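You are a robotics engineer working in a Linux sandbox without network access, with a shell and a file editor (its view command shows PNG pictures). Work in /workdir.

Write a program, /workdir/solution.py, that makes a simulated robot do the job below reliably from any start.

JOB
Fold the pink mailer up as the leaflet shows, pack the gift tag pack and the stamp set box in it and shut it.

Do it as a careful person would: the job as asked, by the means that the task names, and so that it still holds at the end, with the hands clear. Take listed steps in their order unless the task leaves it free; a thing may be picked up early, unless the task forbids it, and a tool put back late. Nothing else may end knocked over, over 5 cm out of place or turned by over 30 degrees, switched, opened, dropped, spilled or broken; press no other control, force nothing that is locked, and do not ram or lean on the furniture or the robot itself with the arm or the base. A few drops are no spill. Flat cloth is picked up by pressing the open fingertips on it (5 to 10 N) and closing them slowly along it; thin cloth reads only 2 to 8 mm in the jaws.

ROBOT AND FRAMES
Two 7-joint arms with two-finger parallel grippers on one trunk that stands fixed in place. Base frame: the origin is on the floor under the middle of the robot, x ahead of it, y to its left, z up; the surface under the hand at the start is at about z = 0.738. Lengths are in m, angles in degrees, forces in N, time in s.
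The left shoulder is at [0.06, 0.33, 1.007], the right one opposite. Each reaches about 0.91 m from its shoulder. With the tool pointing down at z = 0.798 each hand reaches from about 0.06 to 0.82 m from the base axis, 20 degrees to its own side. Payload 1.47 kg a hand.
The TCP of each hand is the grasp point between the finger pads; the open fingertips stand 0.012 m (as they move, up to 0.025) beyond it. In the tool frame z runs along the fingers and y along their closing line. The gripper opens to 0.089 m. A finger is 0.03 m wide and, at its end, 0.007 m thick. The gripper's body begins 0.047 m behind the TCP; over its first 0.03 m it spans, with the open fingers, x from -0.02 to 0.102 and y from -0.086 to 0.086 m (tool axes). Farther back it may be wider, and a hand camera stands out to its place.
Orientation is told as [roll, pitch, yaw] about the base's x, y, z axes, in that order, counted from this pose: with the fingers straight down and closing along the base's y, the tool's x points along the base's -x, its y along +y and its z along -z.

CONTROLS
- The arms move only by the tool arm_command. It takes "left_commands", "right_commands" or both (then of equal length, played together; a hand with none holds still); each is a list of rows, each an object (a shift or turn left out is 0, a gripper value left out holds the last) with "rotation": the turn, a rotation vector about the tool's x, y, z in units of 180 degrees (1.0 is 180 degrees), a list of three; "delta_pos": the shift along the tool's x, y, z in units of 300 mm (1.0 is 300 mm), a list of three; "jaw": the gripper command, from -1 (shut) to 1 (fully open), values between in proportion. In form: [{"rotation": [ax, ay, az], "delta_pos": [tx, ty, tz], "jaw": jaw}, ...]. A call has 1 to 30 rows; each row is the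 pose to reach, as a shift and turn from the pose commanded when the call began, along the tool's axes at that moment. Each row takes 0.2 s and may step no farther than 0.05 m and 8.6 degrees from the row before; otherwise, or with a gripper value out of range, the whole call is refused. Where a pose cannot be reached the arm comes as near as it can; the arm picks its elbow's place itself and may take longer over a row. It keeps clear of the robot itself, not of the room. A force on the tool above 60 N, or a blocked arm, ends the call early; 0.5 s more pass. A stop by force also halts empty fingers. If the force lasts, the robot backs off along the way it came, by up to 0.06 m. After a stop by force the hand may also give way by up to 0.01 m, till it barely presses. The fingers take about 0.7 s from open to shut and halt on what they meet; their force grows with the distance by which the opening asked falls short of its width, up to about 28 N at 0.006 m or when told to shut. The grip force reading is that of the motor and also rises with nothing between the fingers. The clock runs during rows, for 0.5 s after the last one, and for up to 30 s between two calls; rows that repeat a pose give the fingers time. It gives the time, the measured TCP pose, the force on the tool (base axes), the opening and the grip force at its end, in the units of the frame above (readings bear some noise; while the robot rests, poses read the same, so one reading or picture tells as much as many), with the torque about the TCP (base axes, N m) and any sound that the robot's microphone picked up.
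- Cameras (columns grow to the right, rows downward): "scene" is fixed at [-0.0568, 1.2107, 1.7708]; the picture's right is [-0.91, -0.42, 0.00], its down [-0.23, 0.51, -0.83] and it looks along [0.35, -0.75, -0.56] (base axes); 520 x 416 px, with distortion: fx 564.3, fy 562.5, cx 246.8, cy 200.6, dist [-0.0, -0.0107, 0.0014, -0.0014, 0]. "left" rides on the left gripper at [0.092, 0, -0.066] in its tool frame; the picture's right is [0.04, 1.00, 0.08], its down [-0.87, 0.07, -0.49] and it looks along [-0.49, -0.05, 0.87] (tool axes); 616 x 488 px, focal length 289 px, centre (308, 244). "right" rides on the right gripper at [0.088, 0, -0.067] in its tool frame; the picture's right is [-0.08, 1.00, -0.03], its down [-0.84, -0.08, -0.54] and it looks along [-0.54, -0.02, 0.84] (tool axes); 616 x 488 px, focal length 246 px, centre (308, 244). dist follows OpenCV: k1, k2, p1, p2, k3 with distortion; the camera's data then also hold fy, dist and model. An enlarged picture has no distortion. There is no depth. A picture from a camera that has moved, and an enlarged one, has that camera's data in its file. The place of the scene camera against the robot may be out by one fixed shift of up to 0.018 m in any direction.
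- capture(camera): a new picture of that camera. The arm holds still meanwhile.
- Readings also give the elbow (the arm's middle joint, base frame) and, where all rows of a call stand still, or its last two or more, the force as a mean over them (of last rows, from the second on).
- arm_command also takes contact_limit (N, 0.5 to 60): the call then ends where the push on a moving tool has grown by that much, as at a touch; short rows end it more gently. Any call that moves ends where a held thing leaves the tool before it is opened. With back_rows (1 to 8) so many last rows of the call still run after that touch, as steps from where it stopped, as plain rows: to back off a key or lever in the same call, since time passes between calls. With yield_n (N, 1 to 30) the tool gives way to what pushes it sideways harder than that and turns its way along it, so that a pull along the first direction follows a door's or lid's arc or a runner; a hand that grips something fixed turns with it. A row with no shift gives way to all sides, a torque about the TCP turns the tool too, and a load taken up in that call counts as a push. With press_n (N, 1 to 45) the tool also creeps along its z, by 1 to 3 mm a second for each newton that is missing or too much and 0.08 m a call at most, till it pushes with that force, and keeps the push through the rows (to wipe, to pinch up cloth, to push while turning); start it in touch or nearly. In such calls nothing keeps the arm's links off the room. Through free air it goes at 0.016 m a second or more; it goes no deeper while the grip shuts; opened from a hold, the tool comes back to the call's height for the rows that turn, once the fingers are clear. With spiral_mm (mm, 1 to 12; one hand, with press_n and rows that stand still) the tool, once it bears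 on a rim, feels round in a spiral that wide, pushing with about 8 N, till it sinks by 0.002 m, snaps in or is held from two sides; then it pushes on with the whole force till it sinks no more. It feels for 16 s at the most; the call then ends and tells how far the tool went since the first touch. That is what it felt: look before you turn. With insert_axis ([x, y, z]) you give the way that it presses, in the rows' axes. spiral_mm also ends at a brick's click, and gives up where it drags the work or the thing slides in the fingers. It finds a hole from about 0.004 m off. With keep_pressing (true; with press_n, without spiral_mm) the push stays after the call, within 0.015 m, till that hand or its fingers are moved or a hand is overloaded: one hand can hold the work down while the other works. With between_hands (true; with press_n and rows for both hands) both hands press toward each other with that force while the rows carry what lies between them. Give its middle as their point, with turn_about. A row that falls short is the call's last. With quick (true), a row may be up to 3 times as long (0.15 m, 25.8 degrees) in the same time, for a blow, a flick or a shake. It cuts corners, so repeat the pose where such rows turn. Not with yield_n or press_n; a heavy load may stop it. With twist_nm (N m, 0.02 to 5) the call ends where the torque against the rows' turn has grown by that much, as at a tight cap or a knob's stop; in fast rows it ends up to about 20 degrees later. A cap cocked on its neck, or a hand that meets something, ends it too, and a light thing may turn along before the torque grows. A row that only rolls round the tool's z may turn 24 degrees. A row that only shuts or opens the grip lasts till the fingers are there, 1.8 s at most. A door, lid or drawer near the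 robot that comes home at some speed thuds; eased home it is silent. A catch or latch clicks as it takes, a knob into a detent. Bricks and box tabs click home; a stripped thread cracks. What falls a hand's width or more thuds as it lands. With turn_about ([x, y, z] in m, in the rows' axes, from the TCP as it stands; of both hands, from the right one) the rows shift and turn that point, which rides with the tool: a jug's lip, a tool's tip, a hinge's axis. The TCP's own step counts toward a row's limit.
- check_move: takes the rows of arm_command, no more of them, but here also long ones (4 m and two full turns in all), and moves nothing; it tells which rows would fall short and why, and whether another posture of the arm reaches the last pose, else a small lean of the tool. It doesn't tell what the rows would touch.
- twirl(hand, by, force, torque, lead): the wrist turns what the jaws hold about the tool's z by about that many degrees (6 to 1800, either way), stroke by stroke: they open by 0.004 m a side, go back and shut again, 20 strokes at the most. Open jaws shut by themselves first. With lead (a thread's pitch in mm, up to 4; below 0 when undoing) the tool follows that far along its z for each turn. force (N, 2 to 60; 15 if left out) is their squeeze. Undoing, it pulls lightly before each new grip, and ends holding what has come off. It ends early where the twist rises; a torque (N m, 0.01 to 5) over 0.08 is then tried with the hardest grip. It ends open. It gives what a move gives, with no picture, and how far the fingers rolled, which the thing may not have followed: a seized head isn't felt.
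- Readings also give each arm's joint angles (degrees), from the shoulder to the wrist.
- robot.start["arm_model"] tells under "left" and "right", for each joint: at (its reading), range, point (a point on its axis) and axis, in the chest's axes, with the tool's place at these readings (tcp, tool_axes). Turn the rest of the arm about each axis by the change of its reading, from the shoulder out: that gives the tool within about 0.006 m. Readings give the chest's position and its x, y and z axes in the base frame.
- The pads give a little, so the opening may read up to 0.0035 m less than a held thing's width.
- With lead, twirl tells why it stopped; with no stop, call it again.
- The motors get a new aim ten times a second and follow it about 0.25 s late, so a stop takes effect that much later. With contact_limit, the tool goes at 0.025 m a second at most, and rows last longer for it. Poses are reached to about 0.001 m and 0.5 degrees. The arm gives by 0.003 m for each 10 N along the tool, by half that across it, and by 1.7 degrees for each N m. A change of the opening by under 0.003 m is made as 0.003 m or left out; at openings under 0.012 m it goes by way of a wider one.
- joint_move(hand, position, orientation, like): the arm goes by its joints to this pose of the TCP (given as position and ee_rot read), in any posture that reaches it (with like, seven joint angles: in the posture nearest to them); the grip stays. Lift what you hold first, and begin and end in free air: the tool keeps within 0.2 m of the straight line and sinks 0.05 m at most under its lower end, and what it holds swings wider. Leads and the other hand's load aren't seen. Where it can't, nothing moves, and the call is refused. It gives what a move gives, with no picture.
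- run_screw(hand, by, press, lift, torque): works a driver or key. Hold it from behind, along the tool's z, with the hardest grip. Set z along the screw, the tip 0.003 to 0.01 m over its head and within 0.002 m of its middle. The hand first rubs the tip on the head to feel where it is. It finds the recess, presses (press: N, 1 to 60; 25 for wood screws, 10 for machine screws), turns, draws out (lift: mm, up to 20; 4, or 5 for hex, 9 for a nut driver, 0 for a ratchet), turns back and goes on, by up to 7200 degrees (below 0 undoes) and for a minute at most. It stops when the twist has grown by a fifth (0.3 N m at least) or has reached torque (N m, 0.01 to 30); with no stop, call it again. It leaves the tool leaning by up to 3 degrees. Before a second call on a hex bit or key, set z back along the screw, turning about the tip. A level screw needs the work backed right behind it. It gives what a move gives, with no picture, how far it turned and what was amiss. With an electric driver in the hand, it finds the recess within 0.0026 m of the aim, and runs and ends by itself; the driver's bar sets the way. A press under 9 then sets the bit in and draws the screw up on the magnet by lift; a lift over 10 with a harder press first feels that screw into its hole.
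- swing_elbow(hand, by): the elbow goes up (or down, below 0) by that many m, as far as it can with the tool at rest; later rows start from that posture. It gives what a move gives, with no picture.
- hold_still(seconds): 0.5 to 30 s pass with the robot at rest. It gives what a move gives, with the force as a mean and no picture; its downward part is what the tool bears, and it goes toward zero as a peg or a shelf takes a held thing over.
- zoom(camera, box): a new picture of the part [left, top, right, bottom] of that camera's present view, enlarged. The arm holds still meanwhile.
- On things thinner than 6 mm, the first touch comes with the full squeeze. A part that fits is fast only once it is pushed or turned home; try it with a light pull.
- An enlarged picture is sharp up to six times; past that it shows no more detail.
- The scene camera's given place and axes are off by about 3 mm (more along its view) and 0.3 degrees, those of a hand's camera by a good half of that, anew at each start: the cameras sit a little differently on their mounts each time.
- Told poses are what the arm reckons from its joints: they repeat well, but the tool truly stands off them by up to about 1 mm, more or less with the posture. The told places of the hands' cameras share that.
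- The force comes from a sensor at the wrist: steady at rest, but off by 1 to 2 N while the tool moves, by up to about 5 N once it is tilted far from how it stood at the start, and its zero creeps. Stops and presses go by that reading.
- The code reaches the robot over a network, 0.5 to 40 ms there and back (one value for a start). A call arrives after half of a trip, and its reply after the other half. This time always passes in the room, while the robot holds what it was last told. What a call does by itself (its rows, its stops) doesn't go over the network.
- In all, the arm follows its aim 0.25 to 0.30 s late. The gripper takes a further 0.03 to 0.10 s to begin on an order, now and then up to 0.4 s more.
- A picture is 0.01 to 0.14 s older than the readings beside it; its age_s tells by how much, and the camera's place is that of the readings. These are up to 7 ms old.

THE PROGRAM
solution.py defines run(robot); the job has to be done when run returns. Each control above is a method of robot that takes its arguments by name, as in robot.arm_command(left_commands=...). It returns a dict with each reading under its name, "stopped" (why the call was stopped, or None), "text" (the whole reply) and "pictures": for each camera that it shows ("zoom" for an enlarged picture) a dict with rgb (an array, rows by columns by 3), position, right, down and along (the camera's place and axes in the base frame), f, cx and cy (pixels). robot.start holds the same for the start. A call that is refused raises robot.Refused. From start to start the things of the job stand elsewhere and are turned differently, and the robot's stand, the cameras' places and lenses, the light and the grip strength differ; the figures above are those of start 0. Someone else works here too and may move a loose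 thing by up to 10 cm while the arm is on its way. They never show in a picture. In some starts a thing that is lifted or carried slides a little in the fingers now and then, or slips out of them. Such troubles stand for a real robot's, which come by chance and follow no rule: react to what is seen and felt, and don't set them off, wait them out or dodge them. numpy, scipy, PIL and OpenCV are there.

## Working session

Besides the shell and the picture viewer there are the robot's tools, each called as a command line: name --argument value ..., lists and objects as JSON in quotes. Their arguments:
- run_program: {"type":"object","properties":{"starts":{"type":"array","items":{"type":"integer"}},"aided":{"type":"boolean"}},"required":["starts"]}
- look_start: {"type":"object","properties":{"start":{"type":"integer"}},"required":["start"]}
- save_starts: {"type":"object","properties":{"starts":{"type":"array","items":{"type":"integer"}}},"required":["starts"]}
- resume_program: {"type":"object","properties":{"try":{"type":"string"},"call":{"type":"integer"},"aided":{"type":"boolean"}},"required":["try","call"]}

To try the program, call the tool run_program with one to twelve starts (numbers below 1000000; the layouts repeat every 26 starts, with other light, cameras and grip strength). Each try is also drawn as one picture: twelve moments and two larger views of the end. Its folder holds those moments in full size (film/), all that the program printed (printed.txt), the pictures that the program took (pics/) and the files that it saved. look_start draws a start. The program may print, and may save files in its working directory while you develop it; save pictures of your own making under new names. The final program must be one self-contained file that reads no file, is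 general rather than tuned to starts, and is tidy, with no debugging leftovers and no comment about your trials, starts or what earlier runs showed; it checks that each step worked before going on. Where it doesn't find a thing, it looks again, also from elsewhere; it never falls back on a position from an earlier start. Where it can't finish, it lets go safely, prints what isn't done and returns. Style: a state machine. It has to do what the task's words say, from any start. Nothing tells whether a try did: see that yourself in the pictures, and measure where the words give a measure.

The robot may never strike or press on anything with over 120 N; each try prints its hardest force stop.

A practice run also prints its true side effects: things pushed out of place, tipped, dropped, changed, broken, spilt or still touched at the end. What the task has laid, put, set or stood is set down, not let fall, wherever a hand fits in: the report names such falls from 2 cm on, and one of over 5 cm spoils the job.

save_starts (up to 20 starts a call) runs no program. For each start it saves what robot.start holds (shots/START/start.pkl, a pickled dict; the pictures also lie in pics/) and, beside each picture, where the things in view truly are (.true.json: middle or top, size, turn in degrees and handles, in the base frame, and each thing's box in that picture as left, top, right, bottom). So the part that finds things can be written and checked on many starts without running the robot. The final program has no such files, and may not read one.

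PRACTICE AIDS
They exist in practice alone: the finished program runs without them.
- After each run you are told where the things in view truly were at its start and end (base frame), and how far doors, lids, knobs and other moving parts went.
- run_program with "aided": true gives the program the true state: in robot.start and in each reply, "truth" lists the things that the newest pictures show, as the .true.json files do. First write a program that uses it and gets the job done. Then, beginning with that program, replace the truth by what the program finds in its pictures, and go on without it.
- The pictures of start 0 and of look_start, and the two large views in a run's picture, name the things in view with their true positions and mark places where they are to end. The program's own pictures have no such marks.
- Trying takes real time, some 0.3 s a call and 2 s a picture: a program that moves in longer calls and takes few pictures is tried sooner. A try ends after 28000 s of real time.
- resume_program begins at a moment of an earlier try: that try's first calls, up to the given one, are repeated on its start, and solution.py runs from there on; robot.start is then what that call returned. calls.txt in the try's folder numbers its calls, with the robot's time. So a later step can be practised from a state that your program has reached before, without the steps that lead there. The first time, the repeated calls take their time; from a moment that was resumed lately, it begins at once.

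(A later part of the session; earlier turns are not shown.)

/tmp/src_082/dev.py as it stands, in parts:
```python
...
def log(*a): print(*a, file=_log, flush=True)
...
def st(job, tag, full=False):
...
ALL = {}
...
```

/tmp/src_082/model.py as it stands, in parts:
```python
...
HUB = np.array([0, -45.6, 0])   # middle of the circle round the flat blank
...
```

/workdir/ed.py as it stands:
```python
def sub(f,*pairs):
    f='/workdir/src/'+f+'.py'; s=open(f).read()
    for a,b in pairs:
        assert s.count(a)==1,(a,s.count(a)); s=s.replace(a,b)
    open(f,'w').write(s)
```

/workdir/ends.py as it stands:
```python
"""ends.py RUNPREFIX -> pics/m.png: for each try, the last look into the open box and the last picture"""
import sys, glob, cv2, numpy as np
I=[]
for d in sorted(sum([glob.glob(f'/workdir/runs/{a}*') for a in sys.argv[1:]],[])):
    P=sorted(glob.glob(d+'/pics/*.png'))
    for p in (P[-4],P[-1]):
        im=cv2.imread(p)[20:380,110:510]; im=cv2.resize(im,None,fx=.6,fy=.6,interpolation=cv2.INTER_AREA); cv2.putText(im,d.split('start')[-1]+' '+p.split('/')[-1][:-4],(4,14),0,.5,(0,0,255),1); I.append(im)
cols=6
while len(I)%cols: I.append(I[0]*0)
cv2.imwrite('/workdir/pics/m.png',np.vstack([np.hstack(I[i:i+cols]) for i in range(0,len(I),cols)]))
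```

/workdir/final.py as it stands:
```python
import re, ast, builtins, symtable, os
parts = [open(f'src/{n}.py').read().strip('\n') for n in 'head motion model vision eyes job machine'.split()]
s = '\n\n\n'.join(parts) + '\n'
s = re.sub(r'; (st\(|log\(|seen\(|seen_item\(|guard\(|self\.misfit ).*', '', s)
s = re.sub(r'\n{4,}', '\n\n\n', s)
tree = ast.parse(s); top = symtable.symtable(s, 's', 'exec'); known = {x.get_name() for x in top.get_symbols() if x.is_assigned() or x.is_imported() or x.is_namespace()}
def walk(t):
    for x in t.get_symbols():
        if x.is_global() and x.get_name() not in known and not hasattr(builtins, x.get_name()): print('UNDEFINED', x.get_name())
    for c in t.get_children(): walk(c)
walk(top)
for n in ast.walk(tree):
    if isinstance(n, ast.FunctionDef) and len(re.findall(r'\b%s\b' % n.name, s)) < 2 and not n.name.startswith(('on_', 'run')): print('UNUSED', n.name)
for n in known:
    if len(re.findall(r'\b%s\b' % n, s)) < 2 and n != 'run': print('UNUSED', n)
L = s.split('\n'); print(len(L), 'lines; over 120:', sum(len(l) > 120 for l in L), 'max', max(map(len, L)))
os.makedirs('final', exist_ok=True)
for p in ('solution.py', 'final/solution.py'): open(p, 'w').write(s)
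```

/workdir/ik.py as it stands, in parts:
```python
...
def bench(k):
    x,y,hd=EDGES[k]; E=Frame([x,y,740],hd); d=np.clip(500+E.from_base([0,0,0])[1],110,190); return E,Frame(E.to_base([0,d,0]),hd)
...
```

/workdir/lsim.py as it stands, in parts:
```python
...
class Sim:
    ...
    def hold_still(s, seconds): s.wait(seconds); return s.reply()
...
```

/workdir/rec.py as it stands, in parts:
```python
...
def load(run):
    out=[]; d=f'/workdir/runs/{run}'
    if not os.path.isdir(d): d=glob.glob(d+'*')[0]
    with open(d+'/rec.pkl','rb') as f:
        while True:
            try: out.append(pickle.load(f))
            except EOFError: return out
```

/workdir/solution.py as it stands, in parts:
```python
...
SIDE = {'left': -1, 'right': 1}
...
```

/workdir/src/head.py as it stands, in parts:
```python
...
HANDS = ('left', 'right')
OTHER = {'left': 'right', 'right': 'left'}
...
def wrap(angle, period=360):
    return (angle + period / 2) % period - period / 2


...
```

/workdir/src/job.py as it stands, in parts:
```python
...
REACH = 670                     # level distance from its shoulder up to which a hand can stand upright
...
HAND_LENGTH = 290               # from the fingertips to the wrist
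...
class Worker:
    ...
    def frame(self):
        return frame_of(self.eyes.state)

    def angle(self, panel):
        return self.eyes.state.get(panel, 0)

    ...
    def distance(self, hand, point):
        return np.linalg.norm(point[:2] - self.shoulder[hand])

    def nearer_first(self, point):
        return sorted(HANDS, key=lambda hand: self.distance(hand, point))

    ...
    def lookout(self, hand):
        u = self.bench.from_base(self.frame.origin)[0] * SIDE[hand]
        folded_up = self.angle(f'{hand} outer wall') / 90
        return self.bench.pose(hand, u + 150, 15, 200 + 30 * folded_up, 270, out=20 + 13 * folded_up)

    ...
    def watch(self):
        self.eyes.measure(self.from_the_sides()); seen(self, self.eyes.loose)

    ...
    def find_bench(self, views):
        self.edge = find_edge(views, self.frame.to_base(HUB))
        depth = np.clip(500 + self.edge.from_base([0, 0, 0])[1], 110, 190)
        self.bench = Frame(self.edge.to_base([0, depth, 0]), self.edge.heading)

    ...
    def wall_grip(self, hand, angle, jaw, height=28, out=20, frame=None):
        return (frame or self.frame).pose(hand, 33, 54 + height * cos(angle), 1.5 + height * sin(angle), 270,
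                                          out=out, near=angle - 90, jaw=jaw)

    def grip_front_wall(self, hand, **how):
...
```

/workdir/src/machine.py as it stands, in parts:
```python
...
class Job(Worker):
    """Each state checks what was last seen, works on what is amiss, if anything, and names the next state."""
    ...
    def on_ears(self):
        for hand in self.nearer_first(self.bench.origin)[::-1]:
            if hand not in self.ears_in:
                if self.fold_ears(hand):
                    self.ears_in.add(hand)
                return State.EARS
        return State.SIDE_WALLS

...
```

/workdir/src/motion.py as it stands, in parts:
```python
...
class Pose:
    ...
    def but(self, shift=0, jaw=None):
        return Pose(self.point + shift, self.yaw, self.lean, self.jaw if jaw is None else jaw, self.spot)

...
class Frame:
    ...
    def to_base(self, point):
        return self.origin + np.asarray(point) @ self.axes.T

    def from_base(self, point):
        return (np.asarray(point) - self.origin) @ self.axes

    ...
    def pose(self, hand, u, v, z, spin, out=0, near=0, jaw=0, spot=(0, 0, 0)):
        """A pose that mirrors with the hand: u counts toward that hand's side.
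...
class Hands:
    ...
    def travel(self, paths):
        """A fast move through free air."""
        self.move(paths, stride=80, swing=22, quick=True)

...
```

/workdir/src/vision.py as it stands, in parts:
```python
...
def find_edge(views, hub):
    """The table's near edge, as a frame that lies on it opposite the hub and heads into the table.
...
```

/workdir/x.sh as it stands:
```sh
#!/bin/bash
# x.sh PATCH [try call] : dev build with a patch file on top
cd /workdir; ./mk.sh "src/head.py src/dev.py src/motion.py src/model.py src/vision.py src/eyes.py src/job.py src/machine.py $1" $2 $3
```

View /workdir/pics/m.png

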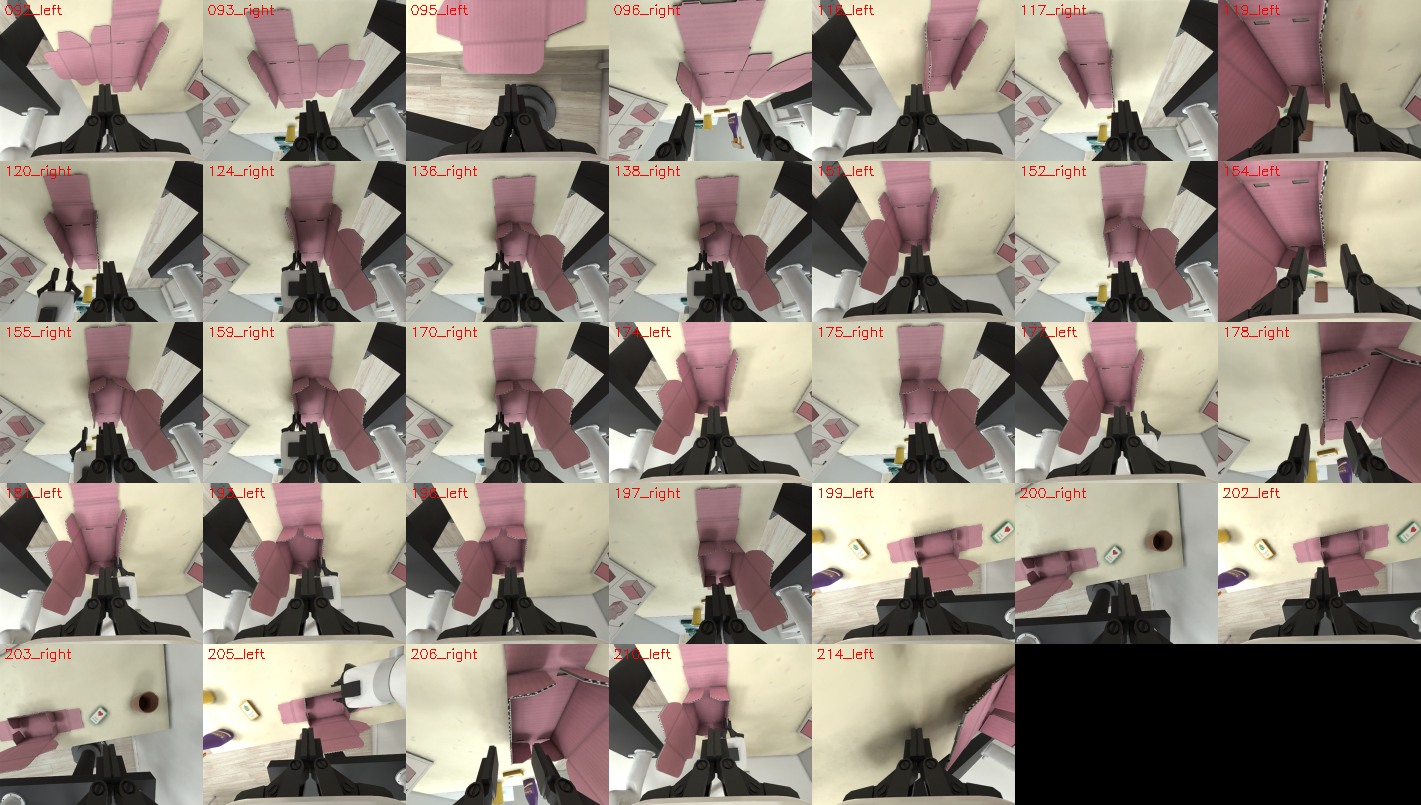

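```bash
cd /workdir && cp -r src src_090 && python3 - <<'E'
from ed import sub
sub('job',
("""    def in_reach(self, hand, pose):
        return 260 < self.distance(hand, pose.point - pose.axes[:, 2] * HAND_LENGTH) < REACH + 20
""","""    def stretch(self, hand, pose):
        return self.distance(hand, pose.point - pose.axes[:, 2] * HAND_LENGTH)

    def in_reach(self, hand, pose):
        return 260 < self.stretch(hand, pose) < REACH + 20
"""),
("""    def grip_front_wall(self, hand, **how):
        def at(jaw, height=28):
            return self.wall_grip(hand, self.angle('front wall'), jaw, height, **how)
        self.hands.travel({hand: [at(40, 90)] * 3})
""","""    def grip_front_wall(self, hand, **how):
        \"\"\"A hand that stands behind the lid comes forward first: the straight way would catch the lid's wing.\"\"\"
        def at(jaw, height=28):
            return self.wall_grip(hand, self.angle('front wall'), jaw, height, **how)
        here = self.hands.pose[hand]
        forward = here.but(self.frame.axes[:, 1] * max(-self.frame.from_base(here.point)[1], 0))
        self.hands.travel({hand: [forward] * (self.angle('back wall') > 45) + [at(40, 90)] * 3})
"""),
("""            if hand != self.nearer_first(self.frame.origin)[0] and not self.in_reach(hand, self.wall_grip(hand, 88, 0)):
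""","""            stretch = {each: self.stretch(each, self.wall_grip(each, 88, 0)) for each in HANDS}
            if stretch[hand] > max(stretch[OTHER[hand]], REACH + 20):
"""))
E
cat > src/xr.py <<'E'
def run(robot):
    job = Job(robot); r = robot.hold_still(seconds=0.5); job.hands.reply = r
    views = job.eyes.views(HANDS); m = ALL['pink mailer']
    job.eyes.state.update(x=m['centre'][0] * 1000, y=m['centre'][1] * 1000, z=m['centre'][2] * 1000 - 1.6, heading=wrap(m['yaw'] - 90))
    job.eyes.state.update({k: v['now'] for k, v in ALL.items() if 'now' in v})
    job.edge = find_edge(views, job.frame.to_base(HUB)); job.find_bench(views)
    log('edge', job.edge.origin, job.edge.heading, 'mailer in bench', job.bench.from_base(job.frame.origin), 'yaws', [job.hands.pose[h].yaw for h in HANDS], [job.lookout(h).yaw for h in HANDS])
    log('hands in mailer', [job.frame.from_base(job.hands.pose[h].point) for h in HANDS], 'stretch', [job.stretch(h, job.wall_grip(h, 88, 0)) for h in HANDS])
    st(job, 'start', True); job.watch()
    job.on_ears(); st(job, 'ears', True)
E
./x.sh src/xr.py
```

```text
(no output)
```

resume_program --try "093_start140" --call 147 --aided true

```text
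start 140: the program ran to its end; ended at 220 s after 6 calls; force stops 0; side effects: none; picture: runs/095_start140/film.png
truly, at the start (base frame, m): pink mailer middle [0.684, 0.129, 0.742], turned 67.0 degrees; gift tag pack middle [0.649, -0.167, 0.748], turned 44.0 degrees; pink mailer inside top [0.68, 0.13, 0.743], turned 67.0 degrees; stamp set box middle [0.543, 0.376, 0.749], turned -17.0 degrees; pink mailer left inner wall middle [0.612, -0.043, 0.742], turned to 0.0 degrees (shut 90.0, open 0.0); pink mailer tuck flap middle [0.457, 0.224, 0.742], turned to -0.0 degrees (shut 90.0, open 0.0); pink mailer left wall top middle [0.625, -0.012, 0.742], turned to 0.0 degrees (shut 90.0, open 0.0); pink mailer left back ear middle [0.565, 0.06, 0.742], turned to 0.0 degrees (shut 90.0, open 0.0); pink mailer left lid wing middle [0.491, 0.102, 0.742], turned to 0.0 degrees (shut 90.0, open 0.0); pink mailer lid middle [0.53, 0.193, 0.742], turned to -0.0 degrees (shut 90.0, open 0.0); pink mailer left outer wall middle [0.638, 0.019, 0.742], turned to -0.0 degrees (shut 90.0, open 0.0); glue bottle middle [0.584, -0.387, 0.828], turned -172.0 degrees; pink mailer right lid wing middle [0.568, 0.285, 0.742], turned to 0.0 degrees (shut 90.0, open 0.0); pink mailer left front ear middle [0.719, -0.004, 0.742], turned to -0.0 degrees (shut 90.0, open 0.0); pink mailer back wall middle [0.606, 0.161, 0.742], turned to -0.0 degrees (shut 90.0, open 0.0); pink mailer right back ear middle [0.65, 0.261, 0.742], turned to 0.0 degrees (shut 90.0, open 0.0)
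truly, at the end (base frame, m): pink mailer middle [0.649, 0.172, 0.742], turned 96.0 degrees; pink mailer inside top [0.645, 0.172, 0.743], turned 96.0 degrees; stamp set box middle [0.536, 0.425, 0.749], turned -17.0 degrees; pink mailer left lid wing middle [0.602, 0.067, 0.856], turned to 0.0 degrees (shut 90.0, open 0.0); pink mailer right lid wing middle [0.583, 0.265, 0.856], turned to 0.4 degrees (shut 90.0, open 0.0); pink mailer tuck flap middle [0.591, 0.166, 0.934], turned to 1.1 degrees (shut 90.0, open 0.0); pink mailer lid middle [0.592, 0.166, 0.855], turned to 0.7 degrees (shut 90.0, open 0.0); pink mailer left back ear middle [0.599, 0.059, 0.771], turned to -14.1 degrees (shut 90.0, open 0.0); pink mailer right back ear middle [0.578, 0.273, 0.771], turned to -14.1 degrees (shut 90.0, open 0.0); pink mailer left wall top middle [0.664, 0.02, 0.742], turned to -0.2 degrees (shut 90.0, open 0.0); pink mailer left inner wall middle [0.667, -0.013, 0.742], turned to 0.2 degrees (shut 90.0, open 0.0); pink mailer left outer wall middle [0.661, 0.053, 0.742], turned to 0.0 degrees (shut 90.0, open 0.0); pink mailer right wall top middle [0.634, 0.324, 0.742], turned to 0.0 degrees (shut 90.0, open 0.0); pink mailer right outer wall middle [0.638, 0.29, 0.742], turned to 0.0 degrees (shut 90.0, open 0.0); pink mailer right inner wall middle [0.631, 0.357, 0.742], turned to 0.0 degrees (shut 90.0, open 0.0); pink mailer back wall middle [0.594, 0.167, 0.772], turned to 88.0 degrees (shut 90.0, open 0.0)
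truly, parts that move: pink mailer left inner wall turns from 90 (shut) to 0 (open) degrees: 0 at the start, 0 to 0.5 on the way, 0.2 at the end; pink mailer tuck flap turns from 90 (shut) to 0 (open) degrees: -0 at the start, -0 to 4.3 on the way, 1.1 at the end; pink mailer left wall top turns from 90 (shut) to 0 (open) degrees: 0 at the start, -0.4 to 0.5 on the way, -0.2 at the end; pink mailer left back ear turns from 90 (shut) to 0 (open) degrees: 0 at the start, -32.2 to 0.1 on the way, -14.1 at the end; pink mailer left lid wing turns from 90 (shut) to 0 (open) degrees: 0 at the start, 0 to 0 on the way, 0 at the end; pink mailer lid turns from 90 (shut) to 0 (open) degrees: -0 at the start, -0 to 13.1 on the way, 0.7 at the end; pink mailer left outer wall turns from 90 (shut) to 0 (open) degrees: -0 at the start, -0 to 0.9 on the way, 0 at the end; pink mailer right lid wing turns from 90 (shut) to 0 (open) degrees: 0 at the start, 0 to 0.4 on the way, 0.4 at the end
```

```bash
cd /workdir && cat $(ls -d runs/* | tail -1)/log.txt
```

```text
edge [427.7 140.2 740.4] 8.75 mailer in bench [  2.2 113.5   0. ] yaws [278.947101788692, -261.28236729759226] [np.float64(278.75), np.float64(-261.25)]
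hands in mailer [array([-131.4, -106.8,  200. ]), array([168.7, -92.9, 200.3])] stretch [np.float64(639.6236817594964), np.float64(766.266227425752)]
#3 218s start M(649 172 742) 6 t0 bw=88 lbe=-14 llw=0 low=0 lwt=0 lid=1 rbe=-14 riw=0 rlw=0 row=0 rwt=-0 tf=1
EXC TypeError("can't multiply sequence by non-int of type 'numpy.bool'") ['run:1564', 'run:1531', 'on_ears:1443', 'fold_ears:1096', 'hold:1085', 'grip_front_wall:1019']
real time 4
```

```bash
cd /workdir && python3 - <<'E'
from ed import sub
sub('job',
("""        here = self.hands.pose[hand]
        forward = here.but(self.frame.axes[:, 1] * max(-self.frame.from_base(here.point)[1], 0))
        self.hands.travel({hand: [forward] * (self.angle('back wall') > 45) + [at(40, 90)] * 3})
""","""        behind = -self.frame.from_base(self.hands.pose[hand].point)[1]
        if behind > 15 and self.angle('back wall') > 45:
            self.hands.travel({hand: [self.hands.pose[hand].but(self.frame.axes[:, 1] * behind)]})
        self.hands.travel({hand: [at(40, 90)] * 3})
"""))
E
./x.sh src/xr.py
```

```text
(no output)
```

resume_program --try "093_start140" --call 147 --aided true

```text
start 140: the program ran to its end; ended at 223 s after 8 calls; force stops 0; side effects: none; picture: runs/096_start140/film.png
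truly, at the start (base frame, m): pink mailer middle [0.684, 0.129, 0.742], turned 67.0 degrees; gift tag pack middle [0.649, -0.167, 0.748], turned 44.0 degrees; pink mailer inside top [0.68, 0.13, 0.743], turned 67.0 degrees; stamp set box middle [0.543, 0.376, 0.749], turned -17.0 degrees; pink mailer left inner wall middle [0.612, -0.043, 0.742], turned to 0.0 degrees (shut 90.0, open 0.0); pink mailer tuck flap middle [0.457, 0.224, 0.742], turned to -0.0 degrees (shut 90.0, open 0.0); pink mailer left wall top middle [0.625, -0.012, 0.742], turned to 0.0 degrees (shut 90.0, open 0.0); pink mailer left back ear middle [0.565, 0.06, 0.742], turned to 0.0 degrees (shut 90.0, open 0.0); pink mailer left lid wing middle [0.491, 0.102, 0.742], turned to 0.0 degrees (shut 90.0, open 0.0); pink mailer lid middle [0.53, 0.193, 0.742], turned to -0.0 degrees (shut 90.0, open 0.0); pink mailer left outer wall middle [0.638, 0.019, 0.742], turned to -0.0 degrees (shut 90.0, open 0.0); glue bottle middle [0.584, -0.387, 0.828], turned -172.0 degrees; pink mailer right lid wing middle [0.568, 0.285, 0.742], turned to 0.0 degrees (shut 90.0, open 0.0); pink mailer left front ear middle [0.719, -0.004, 0.742], turned to -0.0 degrees (shut 90.0, open 0.0); pink mailer back wall middle [0.606, 0.161, 0.742], turned to -0.0 degrees (shut 90.0, open 0.0); pink mailer right back ear middle [0.65, 0.261, 0.742], turned to 0.0 degrees (shut 90.0, open 0.0)
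truly, at the end (base frame, m): pink mailer middle [0.649, 0.172, 0.742], turned 96.0 degrees; gift tag pack middle [0.664, -0.224, 0.748], turned 43.0 degrees; pink mailer inside top [0.645, 0.172, 0.743], turned 96.0 degrees; stamp set box middle [0.536, 0.425, 0.749], turned -17.0 degrees; pink mailer right lid wing middle [0.583, 0.265, 0.856], turned to 0.4 degrees (shut 90.0, open 0.0); pink mailer left lid wing middle [0.602, 0.067, 0.856], turned to 0.0 degrees (shut 90.0, open 0.0); pink mailer right front ear middle [0.7, 0.285, 0.771], turned to -12.8 degrees (shut 90.0, open 0.0); pink mailer tuck flap middle [0.591, 0.166, 0.934], turned to 1.1 degrees (shut 90.0, open 0.0); pink mailer lid middle [0.592, 0.166, 0.855], turned to 0.7 degrees (shut 90.0, open 0.0); pink mailer right outer wall middle [0.638, 0.29, 0.742], turned to 0.0 degrees (shut 90.0, open 0.0); pink mailer right back ear middle [0.578, 0.273, 0.771], turned to -14.1 degrees (shut 90.0, open 0.0); pink mailer right wall top middle [0.634, 0.324, 0.742], turned to 0.0 degrees (shut 90.0, open 0.0); pink mailer right inner wall middle [0.631, 0.357, 0.742], turned to 0.0 degrees (shut 90.0, open 0.0); pink mailer front wall middle [0.705, 0.177, 0.772], turned to 86.3 degrees (shut 90.0, open 0.0); pink mailer left back ear middle [0.599, 0.059, 0.771], turned to -14.1 degrees (shut 90.0, open 0.0); pink mailer back wall middle [0.594, 0.167, 0.772], turned to 88.0 degrees (shut 90.0, open 0.0)
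truly, parts that move: pink mailer left inner wall turns from 90 (shut) to 0 (open) degrees: 0 at the start, 0 to 0.2 on the way, 0.2 at the end; pink mailer tuck flap turns from 90 (shut) to 0 (open) degrees: -0 at the start, -0 to 1.1 on the way, 1.1 at the end; pink mailer left wall top turns from 90 (shut) to 0 (open) degrees: 0 at the start, -0.2 to 0 on the way, -0.2 at the end; pink mailer left back ear turns from 90 (shut) to 0 (open) degrees: 0 at the start, -14.1 to 0 on the way, -14.1 at the end; pink mailer left lid wing turns from 90 (shut) to 0 (open) degrees: 0 at the start, 0 to 0 on the way, 0 at the end; pink mailer lid turns from 90 (shut) to 0 (open) degrees: -0 at the start, -0 to 0.7 on the way, 0.7 at the end; pink mailer left outer wall turns from 90 (shut) to 0 (open) degrees: -0 at the start, -0 to -0 on the way, 0 at the end; pink mailer right lid wing turns from 90 (shut) to 0 (open) degrees: 0 at the start, 0 to 0.4 on the way, 0.4 at the end
```

resume_program --try "093_start140" --call 174 --aided true

```text
start 140: the program ran to its end; ended at 294 s after 32 calls; force stops 0; side effects: swap box front is still touched; picture: runs/097_start140/film.png
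truly, at the start (base frame, m): pink mailer middle [0.684, 0.129, 0.742], turned 67.0 degrees; gift tag pack middle [0.649, -0.167, 0.748], turned 44.0 degrees; pink mailer inside top [0.68, 0.13, 0.743], turned 67.0 degrees; stamp set box middle [0.543, 0.376, 0.749], turned -17.0 degrees; pink mailer left inner wall middle [0.612, -0.043, 0.742], turned to 0.0 degrees (shut 90.0, open 0.0); pink mailer tuck flap middle [0.457, 0.224, 0.742], turned to -0.0 degrees (shut 90.0, open 0.0); pink mailer left wall top middle [0.625, -0.012, 0.742], turned to 0.0 degrees (shut 90.0, open 0.0); pink mailer left back ear middle [0.565, 0.06, 0.742], turned to 0.0 degrees (shut 90.0, open 0.0); pink mailer left lid wing middle [0.491, 0.102, 0.742], turned to 0.0 degrees (shut 90.0, open 0.0); pink mailer lid middle [0.53, 0.193, 0.742], turned to -0.0 degrees (shut 90.0, open 0.0); pink mailer left outer wall middle [0.638, 0.019, 0.742], turned to -0.0 degrees (shut 90.0, open 0.0); glue bottle middle [0.584, -0.387, 0.828], turned -172.0 degrees; pink mailer right lid wing middle [0.568, 0.285, 0.742], turned to 0.0 degrees (shut 90.0, open 0.0); pink mailer left front ear middle [0.719, -0.004, 0.742], turned to -0.0 degrees (shut 90.0, open 0.0); pink mailer back wall middle [0.606, 0.161, 0.742], turned to -0.0 degrees (shut 90.0, open 0.0); pink mailer right back ear middle [0.65, 0.261, 0.742], turned to 0.0 degrees (shut 90.0, open 0.0)
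truly, at the end (base frame, m): pink mailer middle [0.539, 0.138, 0.742], turned 99.0 degrees; gift tag pack middle [0.664, -0.224, 0.748], turned 43.0 degrees; pink mailer inside top [0.535, 0.138, 0.743], turned 99.0 degrees; stamp set box middle [0.536, 0.425, 0.749], turned -17.0 degrees; pink mailer front wall middle [0.594, 0.147, 0.772], turned to 87.7 degrees (shut 90.0, open 0.0); pink mailer right front ear middle [0.582, 0.255, 0.771], turned to -12.8 degrees (shut 90.0, open 0.0); pink mailer right outer wall middle [0.521, 0.256, 0.742], turned to 0.3 degrees (shut 90.0, open 0.0); pink mailer back wall middle [0.48, 0.129, 0.772], turned to 79.0 degrees (shut 90.0, open 0.0); pink mailer left front ear middle [0.584, 0.058, 0.772], turned to 86.3 degrees (shut 90.0, open 0.0); pink mailer right wall top middle [0.516, 0.29, 0.742], turned to 0.0 degrees (shut 90.0, open 0.0); pink mailer right back ear middle [0.458, 0.235, 0.769], turned to -14.1 degrees (shut 90.0, open 0.0); pink mailer lid middle [0.465, 0.127, 0.853], turned to 0.8 degrees (shut 90.0, open 0.0); pink mailer left lid wing middle [0.48, 0.029, 0.854], turned to 0.0 degrees (shut 90.0, open 0.0); pink mailer right lid wing middle [0.45, 0.225, 0.854], turned to 1.4 degrees (shut 90.0, open 0.0); pink mailer left back ear middle [0.517, 0.045, 0.775], turned to 81.3 degrees (shut 90.0, open 0.0); pink mailer right inner wall middle [0.511, 0.322, 0.742], turned to 0.0 degrees (shut 90.0, open 0.0)
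truly, parts that move: pink mailer left inner wall turns from 90 (shut) to 0 (open) degrees: 0 at the start, 0 to 0.2 on the way, 0.2 at the end; pink mailer tuck flap turns from 90 (shut) to 0 (open) degrees: -0 at the start, -0 to 1.1 on the way, 1 at the end; pink mailer left wall top turns from 90 (shut) to 0 (open) degrees: 0 at the start, -0.2 to 0 on the way, -0.2 at the end; pink mailer left back ear turns from 90 (shut) to 0 (open) degrees: 0 at the start, -14.1 to 147 on the way, 81.3 at the end; pink mailer left lid wing turns from 90 (shut) to 0 (open) degrees: 0 at the start, 0 to 0 on the way, 0 at the end; pink mailer lid turns from 90 (shut) to 0 (open) degrees: -0 at the start, -0 to 4.6 on the way, 0.8 at the end; pink mailer left outer wall turns from 90 (shut) to 0 (open) degrees: -0 at the start, -0 to 0.2 on the way, 0.2 at the end; pink mailer right lid wing turns from 90 (shut) to 0 (open) degrees: 0 at the start, 0 to 2.1 on the way, 1.4 at the end
```

```bash
cd /workdir && for d in $(ls -d runs/* | tail -2); do echo $d; cat $d/log.txt; done
```

```text
runs/096_start140
edge [427.7 140.2 740.4] 8.75 mailer in bench [  2.2 113.5   0. ] yaws [278.947101788692, -261.28236729759226] [np.float64(278.75), np.float64(-261.25)]
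hands in mailer [array([-131.4, -106.8,  199.9]), array([168.4, -93.1, 200.2])] stretch [np.float64(639.6236817594964), np.float64(766.266227425752)]
#3 218s start M(649 172 742) 6 t0 bw=88 lbe=-14 liw=0 llw=0 low=0 lwt=0 lid=1 rbe=-14 riw=0 rlw=0 row=0 rwt=-0 tf=1
EXC Trouble('the left hand fell short of its place') ['run:1565', 'run:1532', 'on_ears:1444', 'fold_ears:1097', 'hold:1086', 'grip_front_wall:1020', 'travel:303', 'move:285']
real time 7
runs/097_start140
edge [430.2 122.2 740.4] 8.75 mailer in bench [ 35.8 141.2   0. ] yaws [278.88227730401906, -261.18245726347436] [np.float64(278.75), np.float64(-261.25)]
hands in mailer [array([  -3.7, -212.8,  200.7]), array([181.6,  24.3, 200.2])] stretch [np.float64(776.3992717318823), np.float64(660.5971265655714)]
#3 256s start M(684 125 742) -43 t0 bw=89 fw=86 lbe=-14 llw=1 low=0 lid=2 rbe=-14 rfe=-13 riw=0 rlw=0 row=0 rwt=-0 tf=1
  #9 see ERR(-2 3 0) 0
#10 262s gripped 2.7 R:F(0 0 2)e(0 0 1) M(686 123 742) -43 t0 lfe=-13
#11 264s held R:F(0 0 3)e(-1 0 1) M(539 137 742) 9 t0 bw=87 fw=88
#13 267s left R:F(0 0 -0)e(2 0 -3) M(539 135 742) 9 t0 fw=87
  #19 see ERR(-2 5 0) -2
#20 273s gripped 2.7 L:F(-1 -1 5)e(-1 1 1) M(544 138 742) 7 t0
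#21 274s held L:F(1 0 3)e(-2 1 1) M(539 139 742) 9 t0
#24 279s ear folded L:F(-1 -0 2)e(-1 -0 1) M(538 139 742) 9 t0 bw=83 rbe=147
#27 287s ear folded L:F(-1 0 3)e(-1 1 1) M(540 139 742) 9 t0 bw=79 rbe=81 rfe=154
  #32 see ERR(-2 3 0) -0 rbe=85/81 rfe=92/86
#32 294s ears L:F(1 0 3)e(-1 1 1) M(539 138 742) 9 t0 bw=79 fw=88 lbe=-14 lfe=-13 liw=0 llw=1 low=0 lwt=0 lid=1 rbe=81 rfe=86 rlw=0
real time 92
```

```bash
cd /workdir && sed -n 1018,1022p solution.py; python3 - <<'E'
import pickle
f=open('runs/096_start140/rec.pkl','rb'); i=0
while True:
    try: n,r=pickle.load(f)
    except EOFError: break
    if n!='capture': print(i,n,r['left_position'],r['left_ee_rot'],r['left_joint angles'],r['left_wrist_force'],r['left_elbow'])
    i+=1
print(r['text'][:700])
E
```

```text
        if behind > 15 and self.angle('back wall') > 45:
            self.hands.travel({hand: [self.hands.pose[hand].but(self.frame.axes[:, 1] * behind)]})
        self.hands.travel({hand: [at(40, 90)] * 3})
        self.confirm(*HANDS)
        self.holder = hand
0 start [0.5279, 0.2996, 0.9629] [-0.3, -20.0, -81.0] [-22.3, -0.8, 17.4, 120.5, 23.2, 61.3, 82.5] [0.0, -0.4, 0.2] [0.108, 0.3327, 1.3009]
1 hold_still [0.5279, 0.2997, 0.9628] [-0.3, -20.0, -81.1] [-22.3, -0.9, 17.4, 120.5, 23.2, 61.3, 82.5] [-0.1, -0.4, 0.2] [0.108, 0.3327, 1.3009]
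4 arm_command [0.5268, 0.3134, 0.9627] [0.2, -19.8, -81.3] [-23.1, -1.0, 16.5, 120.6, 23.0, 61.4, 80.8] [0.0, -0.5, 0.4] [0.1069, 0.334, 1.3009]
7 arm_command [0.6347, 0.3233, 0.9639] [0.1, -19.7, -81.3] [-20.1, 20.0, 16.0, 94.7, 15.7, 65.5, 87.1] [-0.1, -0.3, 0.8] [0.204, 0.367, 1.2651]
8 arm_command [0.6824, 0.3013, 0.9083] [-25.2, -19.4, -72.5] [-10.7, 64.2, 14.9, 30.1, 11.0, 106.6, 102.7] [-0.2, 0.2, 0.1] [0.3429, 0.3701, 1.0888]
time_s: 222.7
left_position: [0.6824, 0.3013, 0.9083]
left_ee_rot: [-25.2, -19.4, -72.5]
left_wrist_force: [-0.2, 0.2, 0.1]
left_moment: [-0.01, -0.02, 0.02]
left_grip_width: 0.0159
left_finger_force: 0.0
left_joint angles: [-10.7, 64.2, 14.9, 30.1, 11.0, 106.6, 102.7]
left_elbow: [0.3429, 0.3701, 1.0888]
left hand out of reach, approached as far as the arm can: row 2 (row 2: the arm is stretched; short by 0.042 m and 13.0 degrees)
right_position: [0.5762, 0.0011, 0.963]
right_ee_rot: [0.1, -20.1, 98.8]
right_wrist_force: [0.5, -1.0, 0.7]
right_moment: [0.1, 0.06, 0.01]
right_grip_width: 0.0
right_finger_force: 22.4
right_joint angles: [26.0, 23.3, 0.5, 90.0, 21.5, 62.2, 98.2]
right_elbow: [
```

```bash
cd /workdir && sed -i "s/    job.eyes.state.update({k: v\['now'\]/    job.eyes.state.update({'front wall': 86, 'left front ear': -13, 'right front ear': -13}); job.eyes.state.update({k: v['now']/" src/xr.py && ./x.sh src/xr.py
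```

```text
(no output)
```

resume_program --try "093_start140" --call 147 --aided true

```text
start 140: the program ran to its end; ended at 248 s after 23 calls; force stops 0; side effects: swap box front is still touched; picture: runs/098_start140/film.png
truly, at the start (base frame, m): pink mailer middle [0.684, 0.129, 0.742], turned 67.0 degrees; gift tag pack middle [0.649, -0.167, 0.748], turned 44.0 degrees; pink mailer inside top [0.68, 0.13, 0.743], turned 67.0 degrees; stamp set box middle [0.543, 0.376, 0.749], turned -17.0 degrees; pink mailer left inner wall middle [0.612, -0.043, 0.742], turned to 0.0 degrees (shut 90.0, open 0.0); pink mailer tuck flap middle [0.457, 0.224, 0.742], turned to -0.0 degrees (shut 90.0, open 0.0); pink mailer left wall top middle [0.625, -0.012, 0.742], turned to 0.0 degrees (shut 90.0, open 0.0); pink mailer left back ear middle [0.565, 0.06, 0.742], turned to 0.0 degrees (shut 90.0, open 0.0); pink mailer left lid wing middle [0.491, 0.102, 0.742], turned to 0.0 degrees (shut 90.0, open 0.0); pink mailer lid middle [0.53, 0.193, 0.742], turned to -0.0 degrees (shut 90.0, open 0.0); pink mailer left outer wall middle [0.638, 0.019, 0.742], turned to -0.0 degrees (shut 90.0, open 0.0); glue bottle middle [0.584, -0.387, 0.828], turned -172.0 degrees; pink mailer right lid wing middle [0.568, 0.285, 0.742], turned to 0.0 degrees (shut 90.0, open 0.0); pink mailer left front ear middle [0.719, -0.004, 0.742], turned to -0.0 degrees (shut 90.0, open 0.0); pink mailer back wall middle [0.606, 0.161, 0.742], turned to -0.0 degrees (shut 90.0, open 0.0); pink mailer right back ear middle [0.65, 0.261, 0.742], turned to 0.0 degrees (shut 90.0, open 0.0)
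truly, at the end (base frame, m): pink mailer middle [0.536, 0.156, 0.742], turned 99.0 degrees; gift tag pack middle [0.664, -0.224, 0.748], turned 43.0 degrees; pink mailer inside top [0.532, 0.155, 0.743], turned 99.0 degrees; stamp set box middle [0.536, 0.425, 0.749], turned -17.0 degrees; pink mailer front wall middle [0.591, 0.164, 0.772], turned to 87.9 degrees (shut 90.0, open 0.0); pink mailer right front ear middle [0.579, 0.272, 0.771], turned to -12.8 degrees (shut 90.0, open 0.0); pink mailer right outer wall middle [0.518, 0.273, 0.742], turned to 0.4 degrees (shut 90.0, open 0.0); pink mailer back wall middle [0.479, 0.147, 0.772], turned to 82.6 degrees (shut 90.0, open 0.0); pink mailer left front ear middle [0.58, 0.076, 0.772], turned to 87.4 degrees (shut 90.0, open 0.0); pink mailer right wall top middle [0.513, 0.307, 0.742], turned to 0.0 degrees (shut 90.0, open 0.0); pink mailer right back ear middle [0.457, 0.253, 0.77], turned to -14.1 degrees (shut 90.0, open 0.0); pink mailer lid middle [0.469, 0.145, 0.854], turned to 0.4 degrees (shut 90.0, open 0.0); pink mailer left lid wing middle [0.484, 0.047, 0.855], turned to 0.0 degrees (shut 90.0, open 0.0); pink mailer right lid wing middle [0.454, 0.244, 0.855], turned to 0.4 degrees (shut 90.0, open 0.0); pink mailer left back ear middle [0.516, 0.063, 0.774], turned to 81.9 degrees (shut 90.0, open 0.0); pink mailer right inner wall middle [0.508, 0.34, 0.742], turned to 0.0 degrees (shut 90.0, open 0.0)
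truly, parts that move: pink mailer left inner wall turns from 90 (shut) to 0 (open) degrees: 0 at the start, 0 to 0.2 on the way, 0.2 at the end; pink mailer tuck flap turns from 90 (shut) to 0 (open) degrees: -0 at the start, -0 to 1.1 on the way, 1.1 at the end; pink mailer left wall top turns from 90 (shut) to 0 (open) degrees: 0 at the start, -0.2 to 0 on the way, -0.2 at the end; pink mailer left back ear turns from 90 (shut) to 0 (open) degrees: 0 at the start, -14.1 to 147.1 on the way, 81.9 at the end; pink mailer left lid wing turns from 90 (shut) to 0 (open) degrees: 0 at the start, 0 to 0 on the way, 0 at the end; pink mailer lid turns from 90 (shut) to 0 (open) degrees: -0 at the start, -0 to 0.7 on the way, 0.4 at the end; pink mailer left outer wall turns from 90 (shut) to 0 (open) degrees: -0 at the start, -0 to -0 on the way, 0 at the end; pink mailer right lid wing turns from 90 (shut) to 0 (open) degrees: 0 at the start, 0 to 0.4 on the way, 0.4 at the end
```

```bash
cd /workdir && cat $(ls -d runs/* | tail -1)/log.txt; cp final/solution_090.py solution.py; python3 ends.py 092 093_start141 093_start142 093_start143 093_start144 094
```

```text
edge [427.7 140.2 740.4] 8.75 mailer in bench [  2.2 113.5   0. ] yaws [278.947101788692, -261.28236729759226] [np.float64(278.75), np.float64(-261.25)]
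hands in mailer [array([-131.4, -106.8,  199.9]), array([168.4, -93.1, 200.2])] stretch [np.float64(639.6236817594964), np.float64(766.266227425752)]
#3 218s start M(649 172 742) 6 t0 bw=88 lbe=-14 liw=0 llw=0 low=0 lwt=0 lid=1 rbe=-14 riw=0 rlw=0 row=0 rwt=-0 tf=1
#11 226s gripped 2.7 M(651 172 742) 6 t0 fw=86 lfe=-13 rfe=-13
#12 228s held M(536 156 742) 9 t0 bw=86
  #13 see ERR(-2 3 0) -0
#15 234s ear folded M(536 156 742) 9 t0 rbe=147
#18 241s ear folded L:F(1 1 2)e(1 0 -0) M(537 155 742) 9 t0 bw=83 fw=88 rbe=82 rfe=156
  #23 see ERR(-1 3 0) -1 rbe=85/82 rfe=92/87
#23 248s ears L:F(0 -1 2)e(1 -0 -0) M(536 156 742) 9 t0 bw=83 fw=88 lbe=-14 lfe=-13 liw=0 llw=0 low=0 lwt=0 lid=0 rbe=82 rfe=87 rlw=0
real time 67
```

View /workdir/pics/m.png

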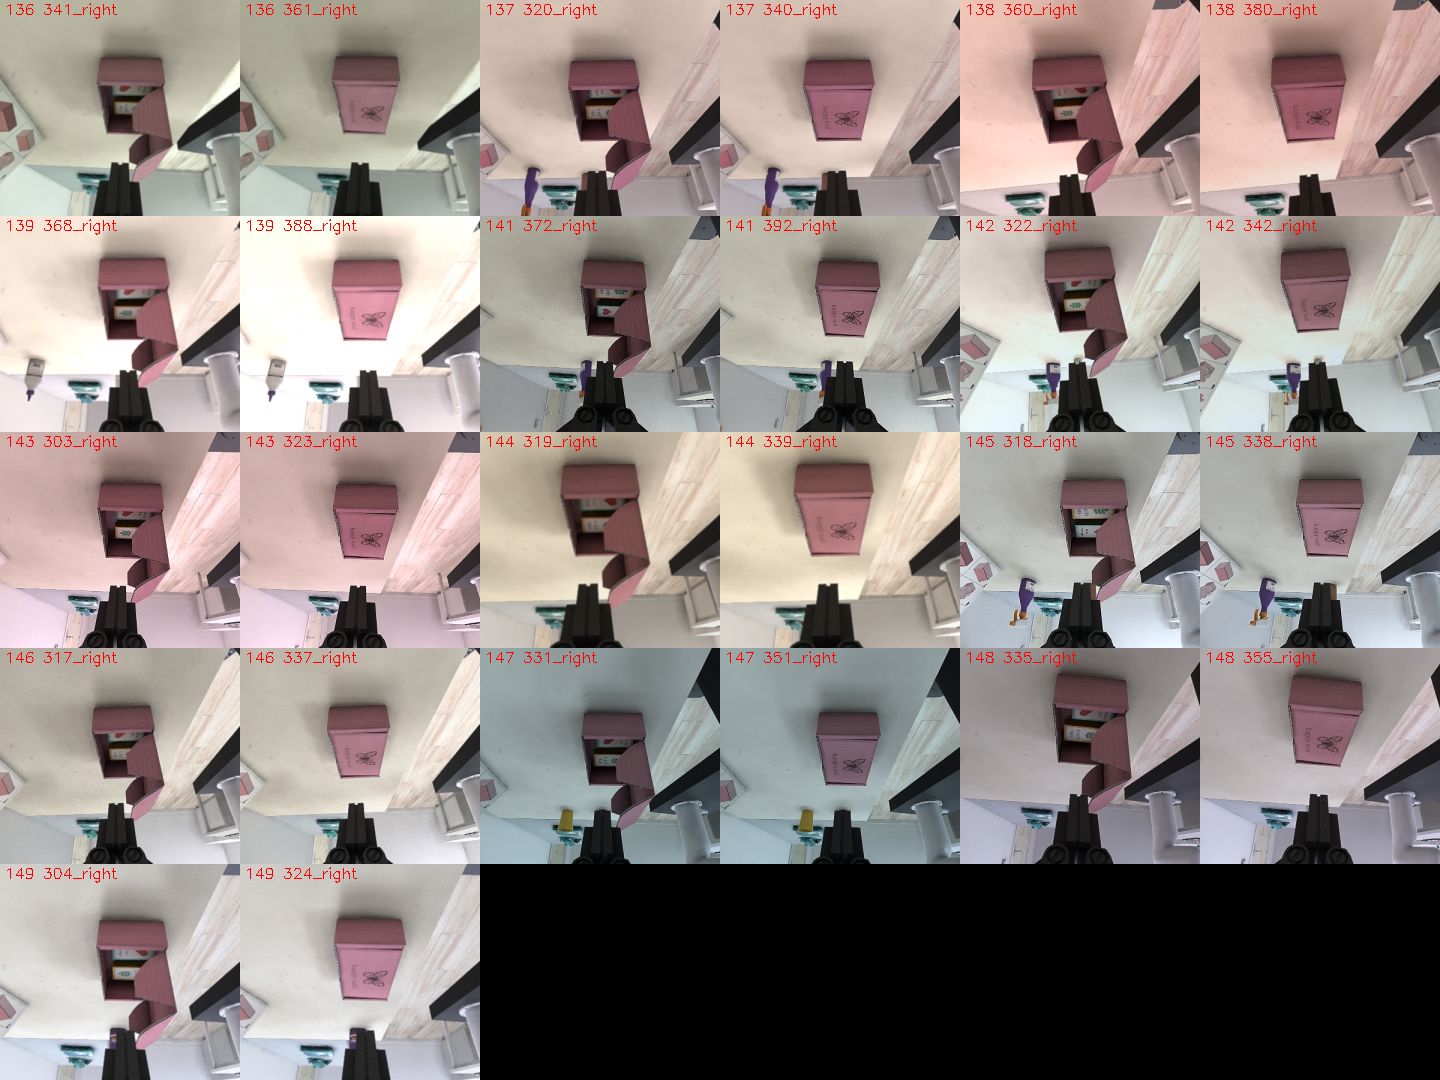

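```bash
cd /workdir && python3 - <<'E'
from ed import sub
sub('job',
("""        behind = -self.frame.from_base(self.hands.pose[hand].point)[1]
        if behind > 15 and self.angle('back wall') > 45:
            self.hands.travel({hand: [self.hands.pose[hand].but(self.frame.axes[:, 1] * behind)]})
""","""        u, v, _ = self.frame.from_base(self.hands.pose[hand].point)
        if v < -15 and self.angle('back wall') > 45:
            beside = self.hands.pose[hand].but(self.frame.axes[:, 0] * SIDE[hand] * max(150 - SIDE[hand] * u, 0))
            self.hands.travel({hand: [beside, beside, beside.but(-self.frame.axes[:, 1] * v)]})
"""),
("""A hand that stands behind the lid comes forward first: the straight way would catch the lid's wing.""",
 """A hand that stands behind the lid goes round it first: the straight way would catch the lid's wing."""))
E
python3 final.py; cp solution.py final/solution_099.py; diff final/solution_090.py solution.py
```

```text
UNDEFINED z
UNDEFINED jaw
UNDEFINED near
1468 lines; over 120: 0 max 120
822a823,825
>     def stretch(self, hand, pose):
>         return self.distance(hand, pose.point - pose.axes[:, 2] * HAND_LENGTH)
> 
824c827
<         return 260 < self.distance(hand, pose.point - pose.axes[:, 2] * HAND_LENGTH) < REACH + 20
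---
>         return 260 < self.stretch(hand, pose) < REACH + 20
954a958
>         """A hand that stands behind the lid goes round it first: the straight way would catch the lid's wing."""
956a961,964
>         u, v, _ = self.frame.from_base(self.hands.pose[hand].point)
>         if v < -15 and self.angle('back wall') > 45:
>             beside = self.hands.pose[hand].but(self.frame.axes[:, 0] * SIDE[hand] * max(150 - SIDE[hand] * u, 0))
>             self.hands.travel({hand: [beside, beside, beside.but(-self.frame.axes[:, 1] * v)]})
1019c1027,1028
<             if hand != self.nearer_first(self.frame.origin)[0] and not self.in_reach(hand, self.wall_grip(hand, 88, 0)):
---
>             stretch = {each: self.stretch(each, self.wall_grip(each, 88, 0)) for each in HANDS}
>             if stretch[hand] > max(stretch[OTHER[hand]], REACH + 20):
```

```bash
cd /workdir && cmp solution.py final/solution_099.py && echo same
```

```text
same
```

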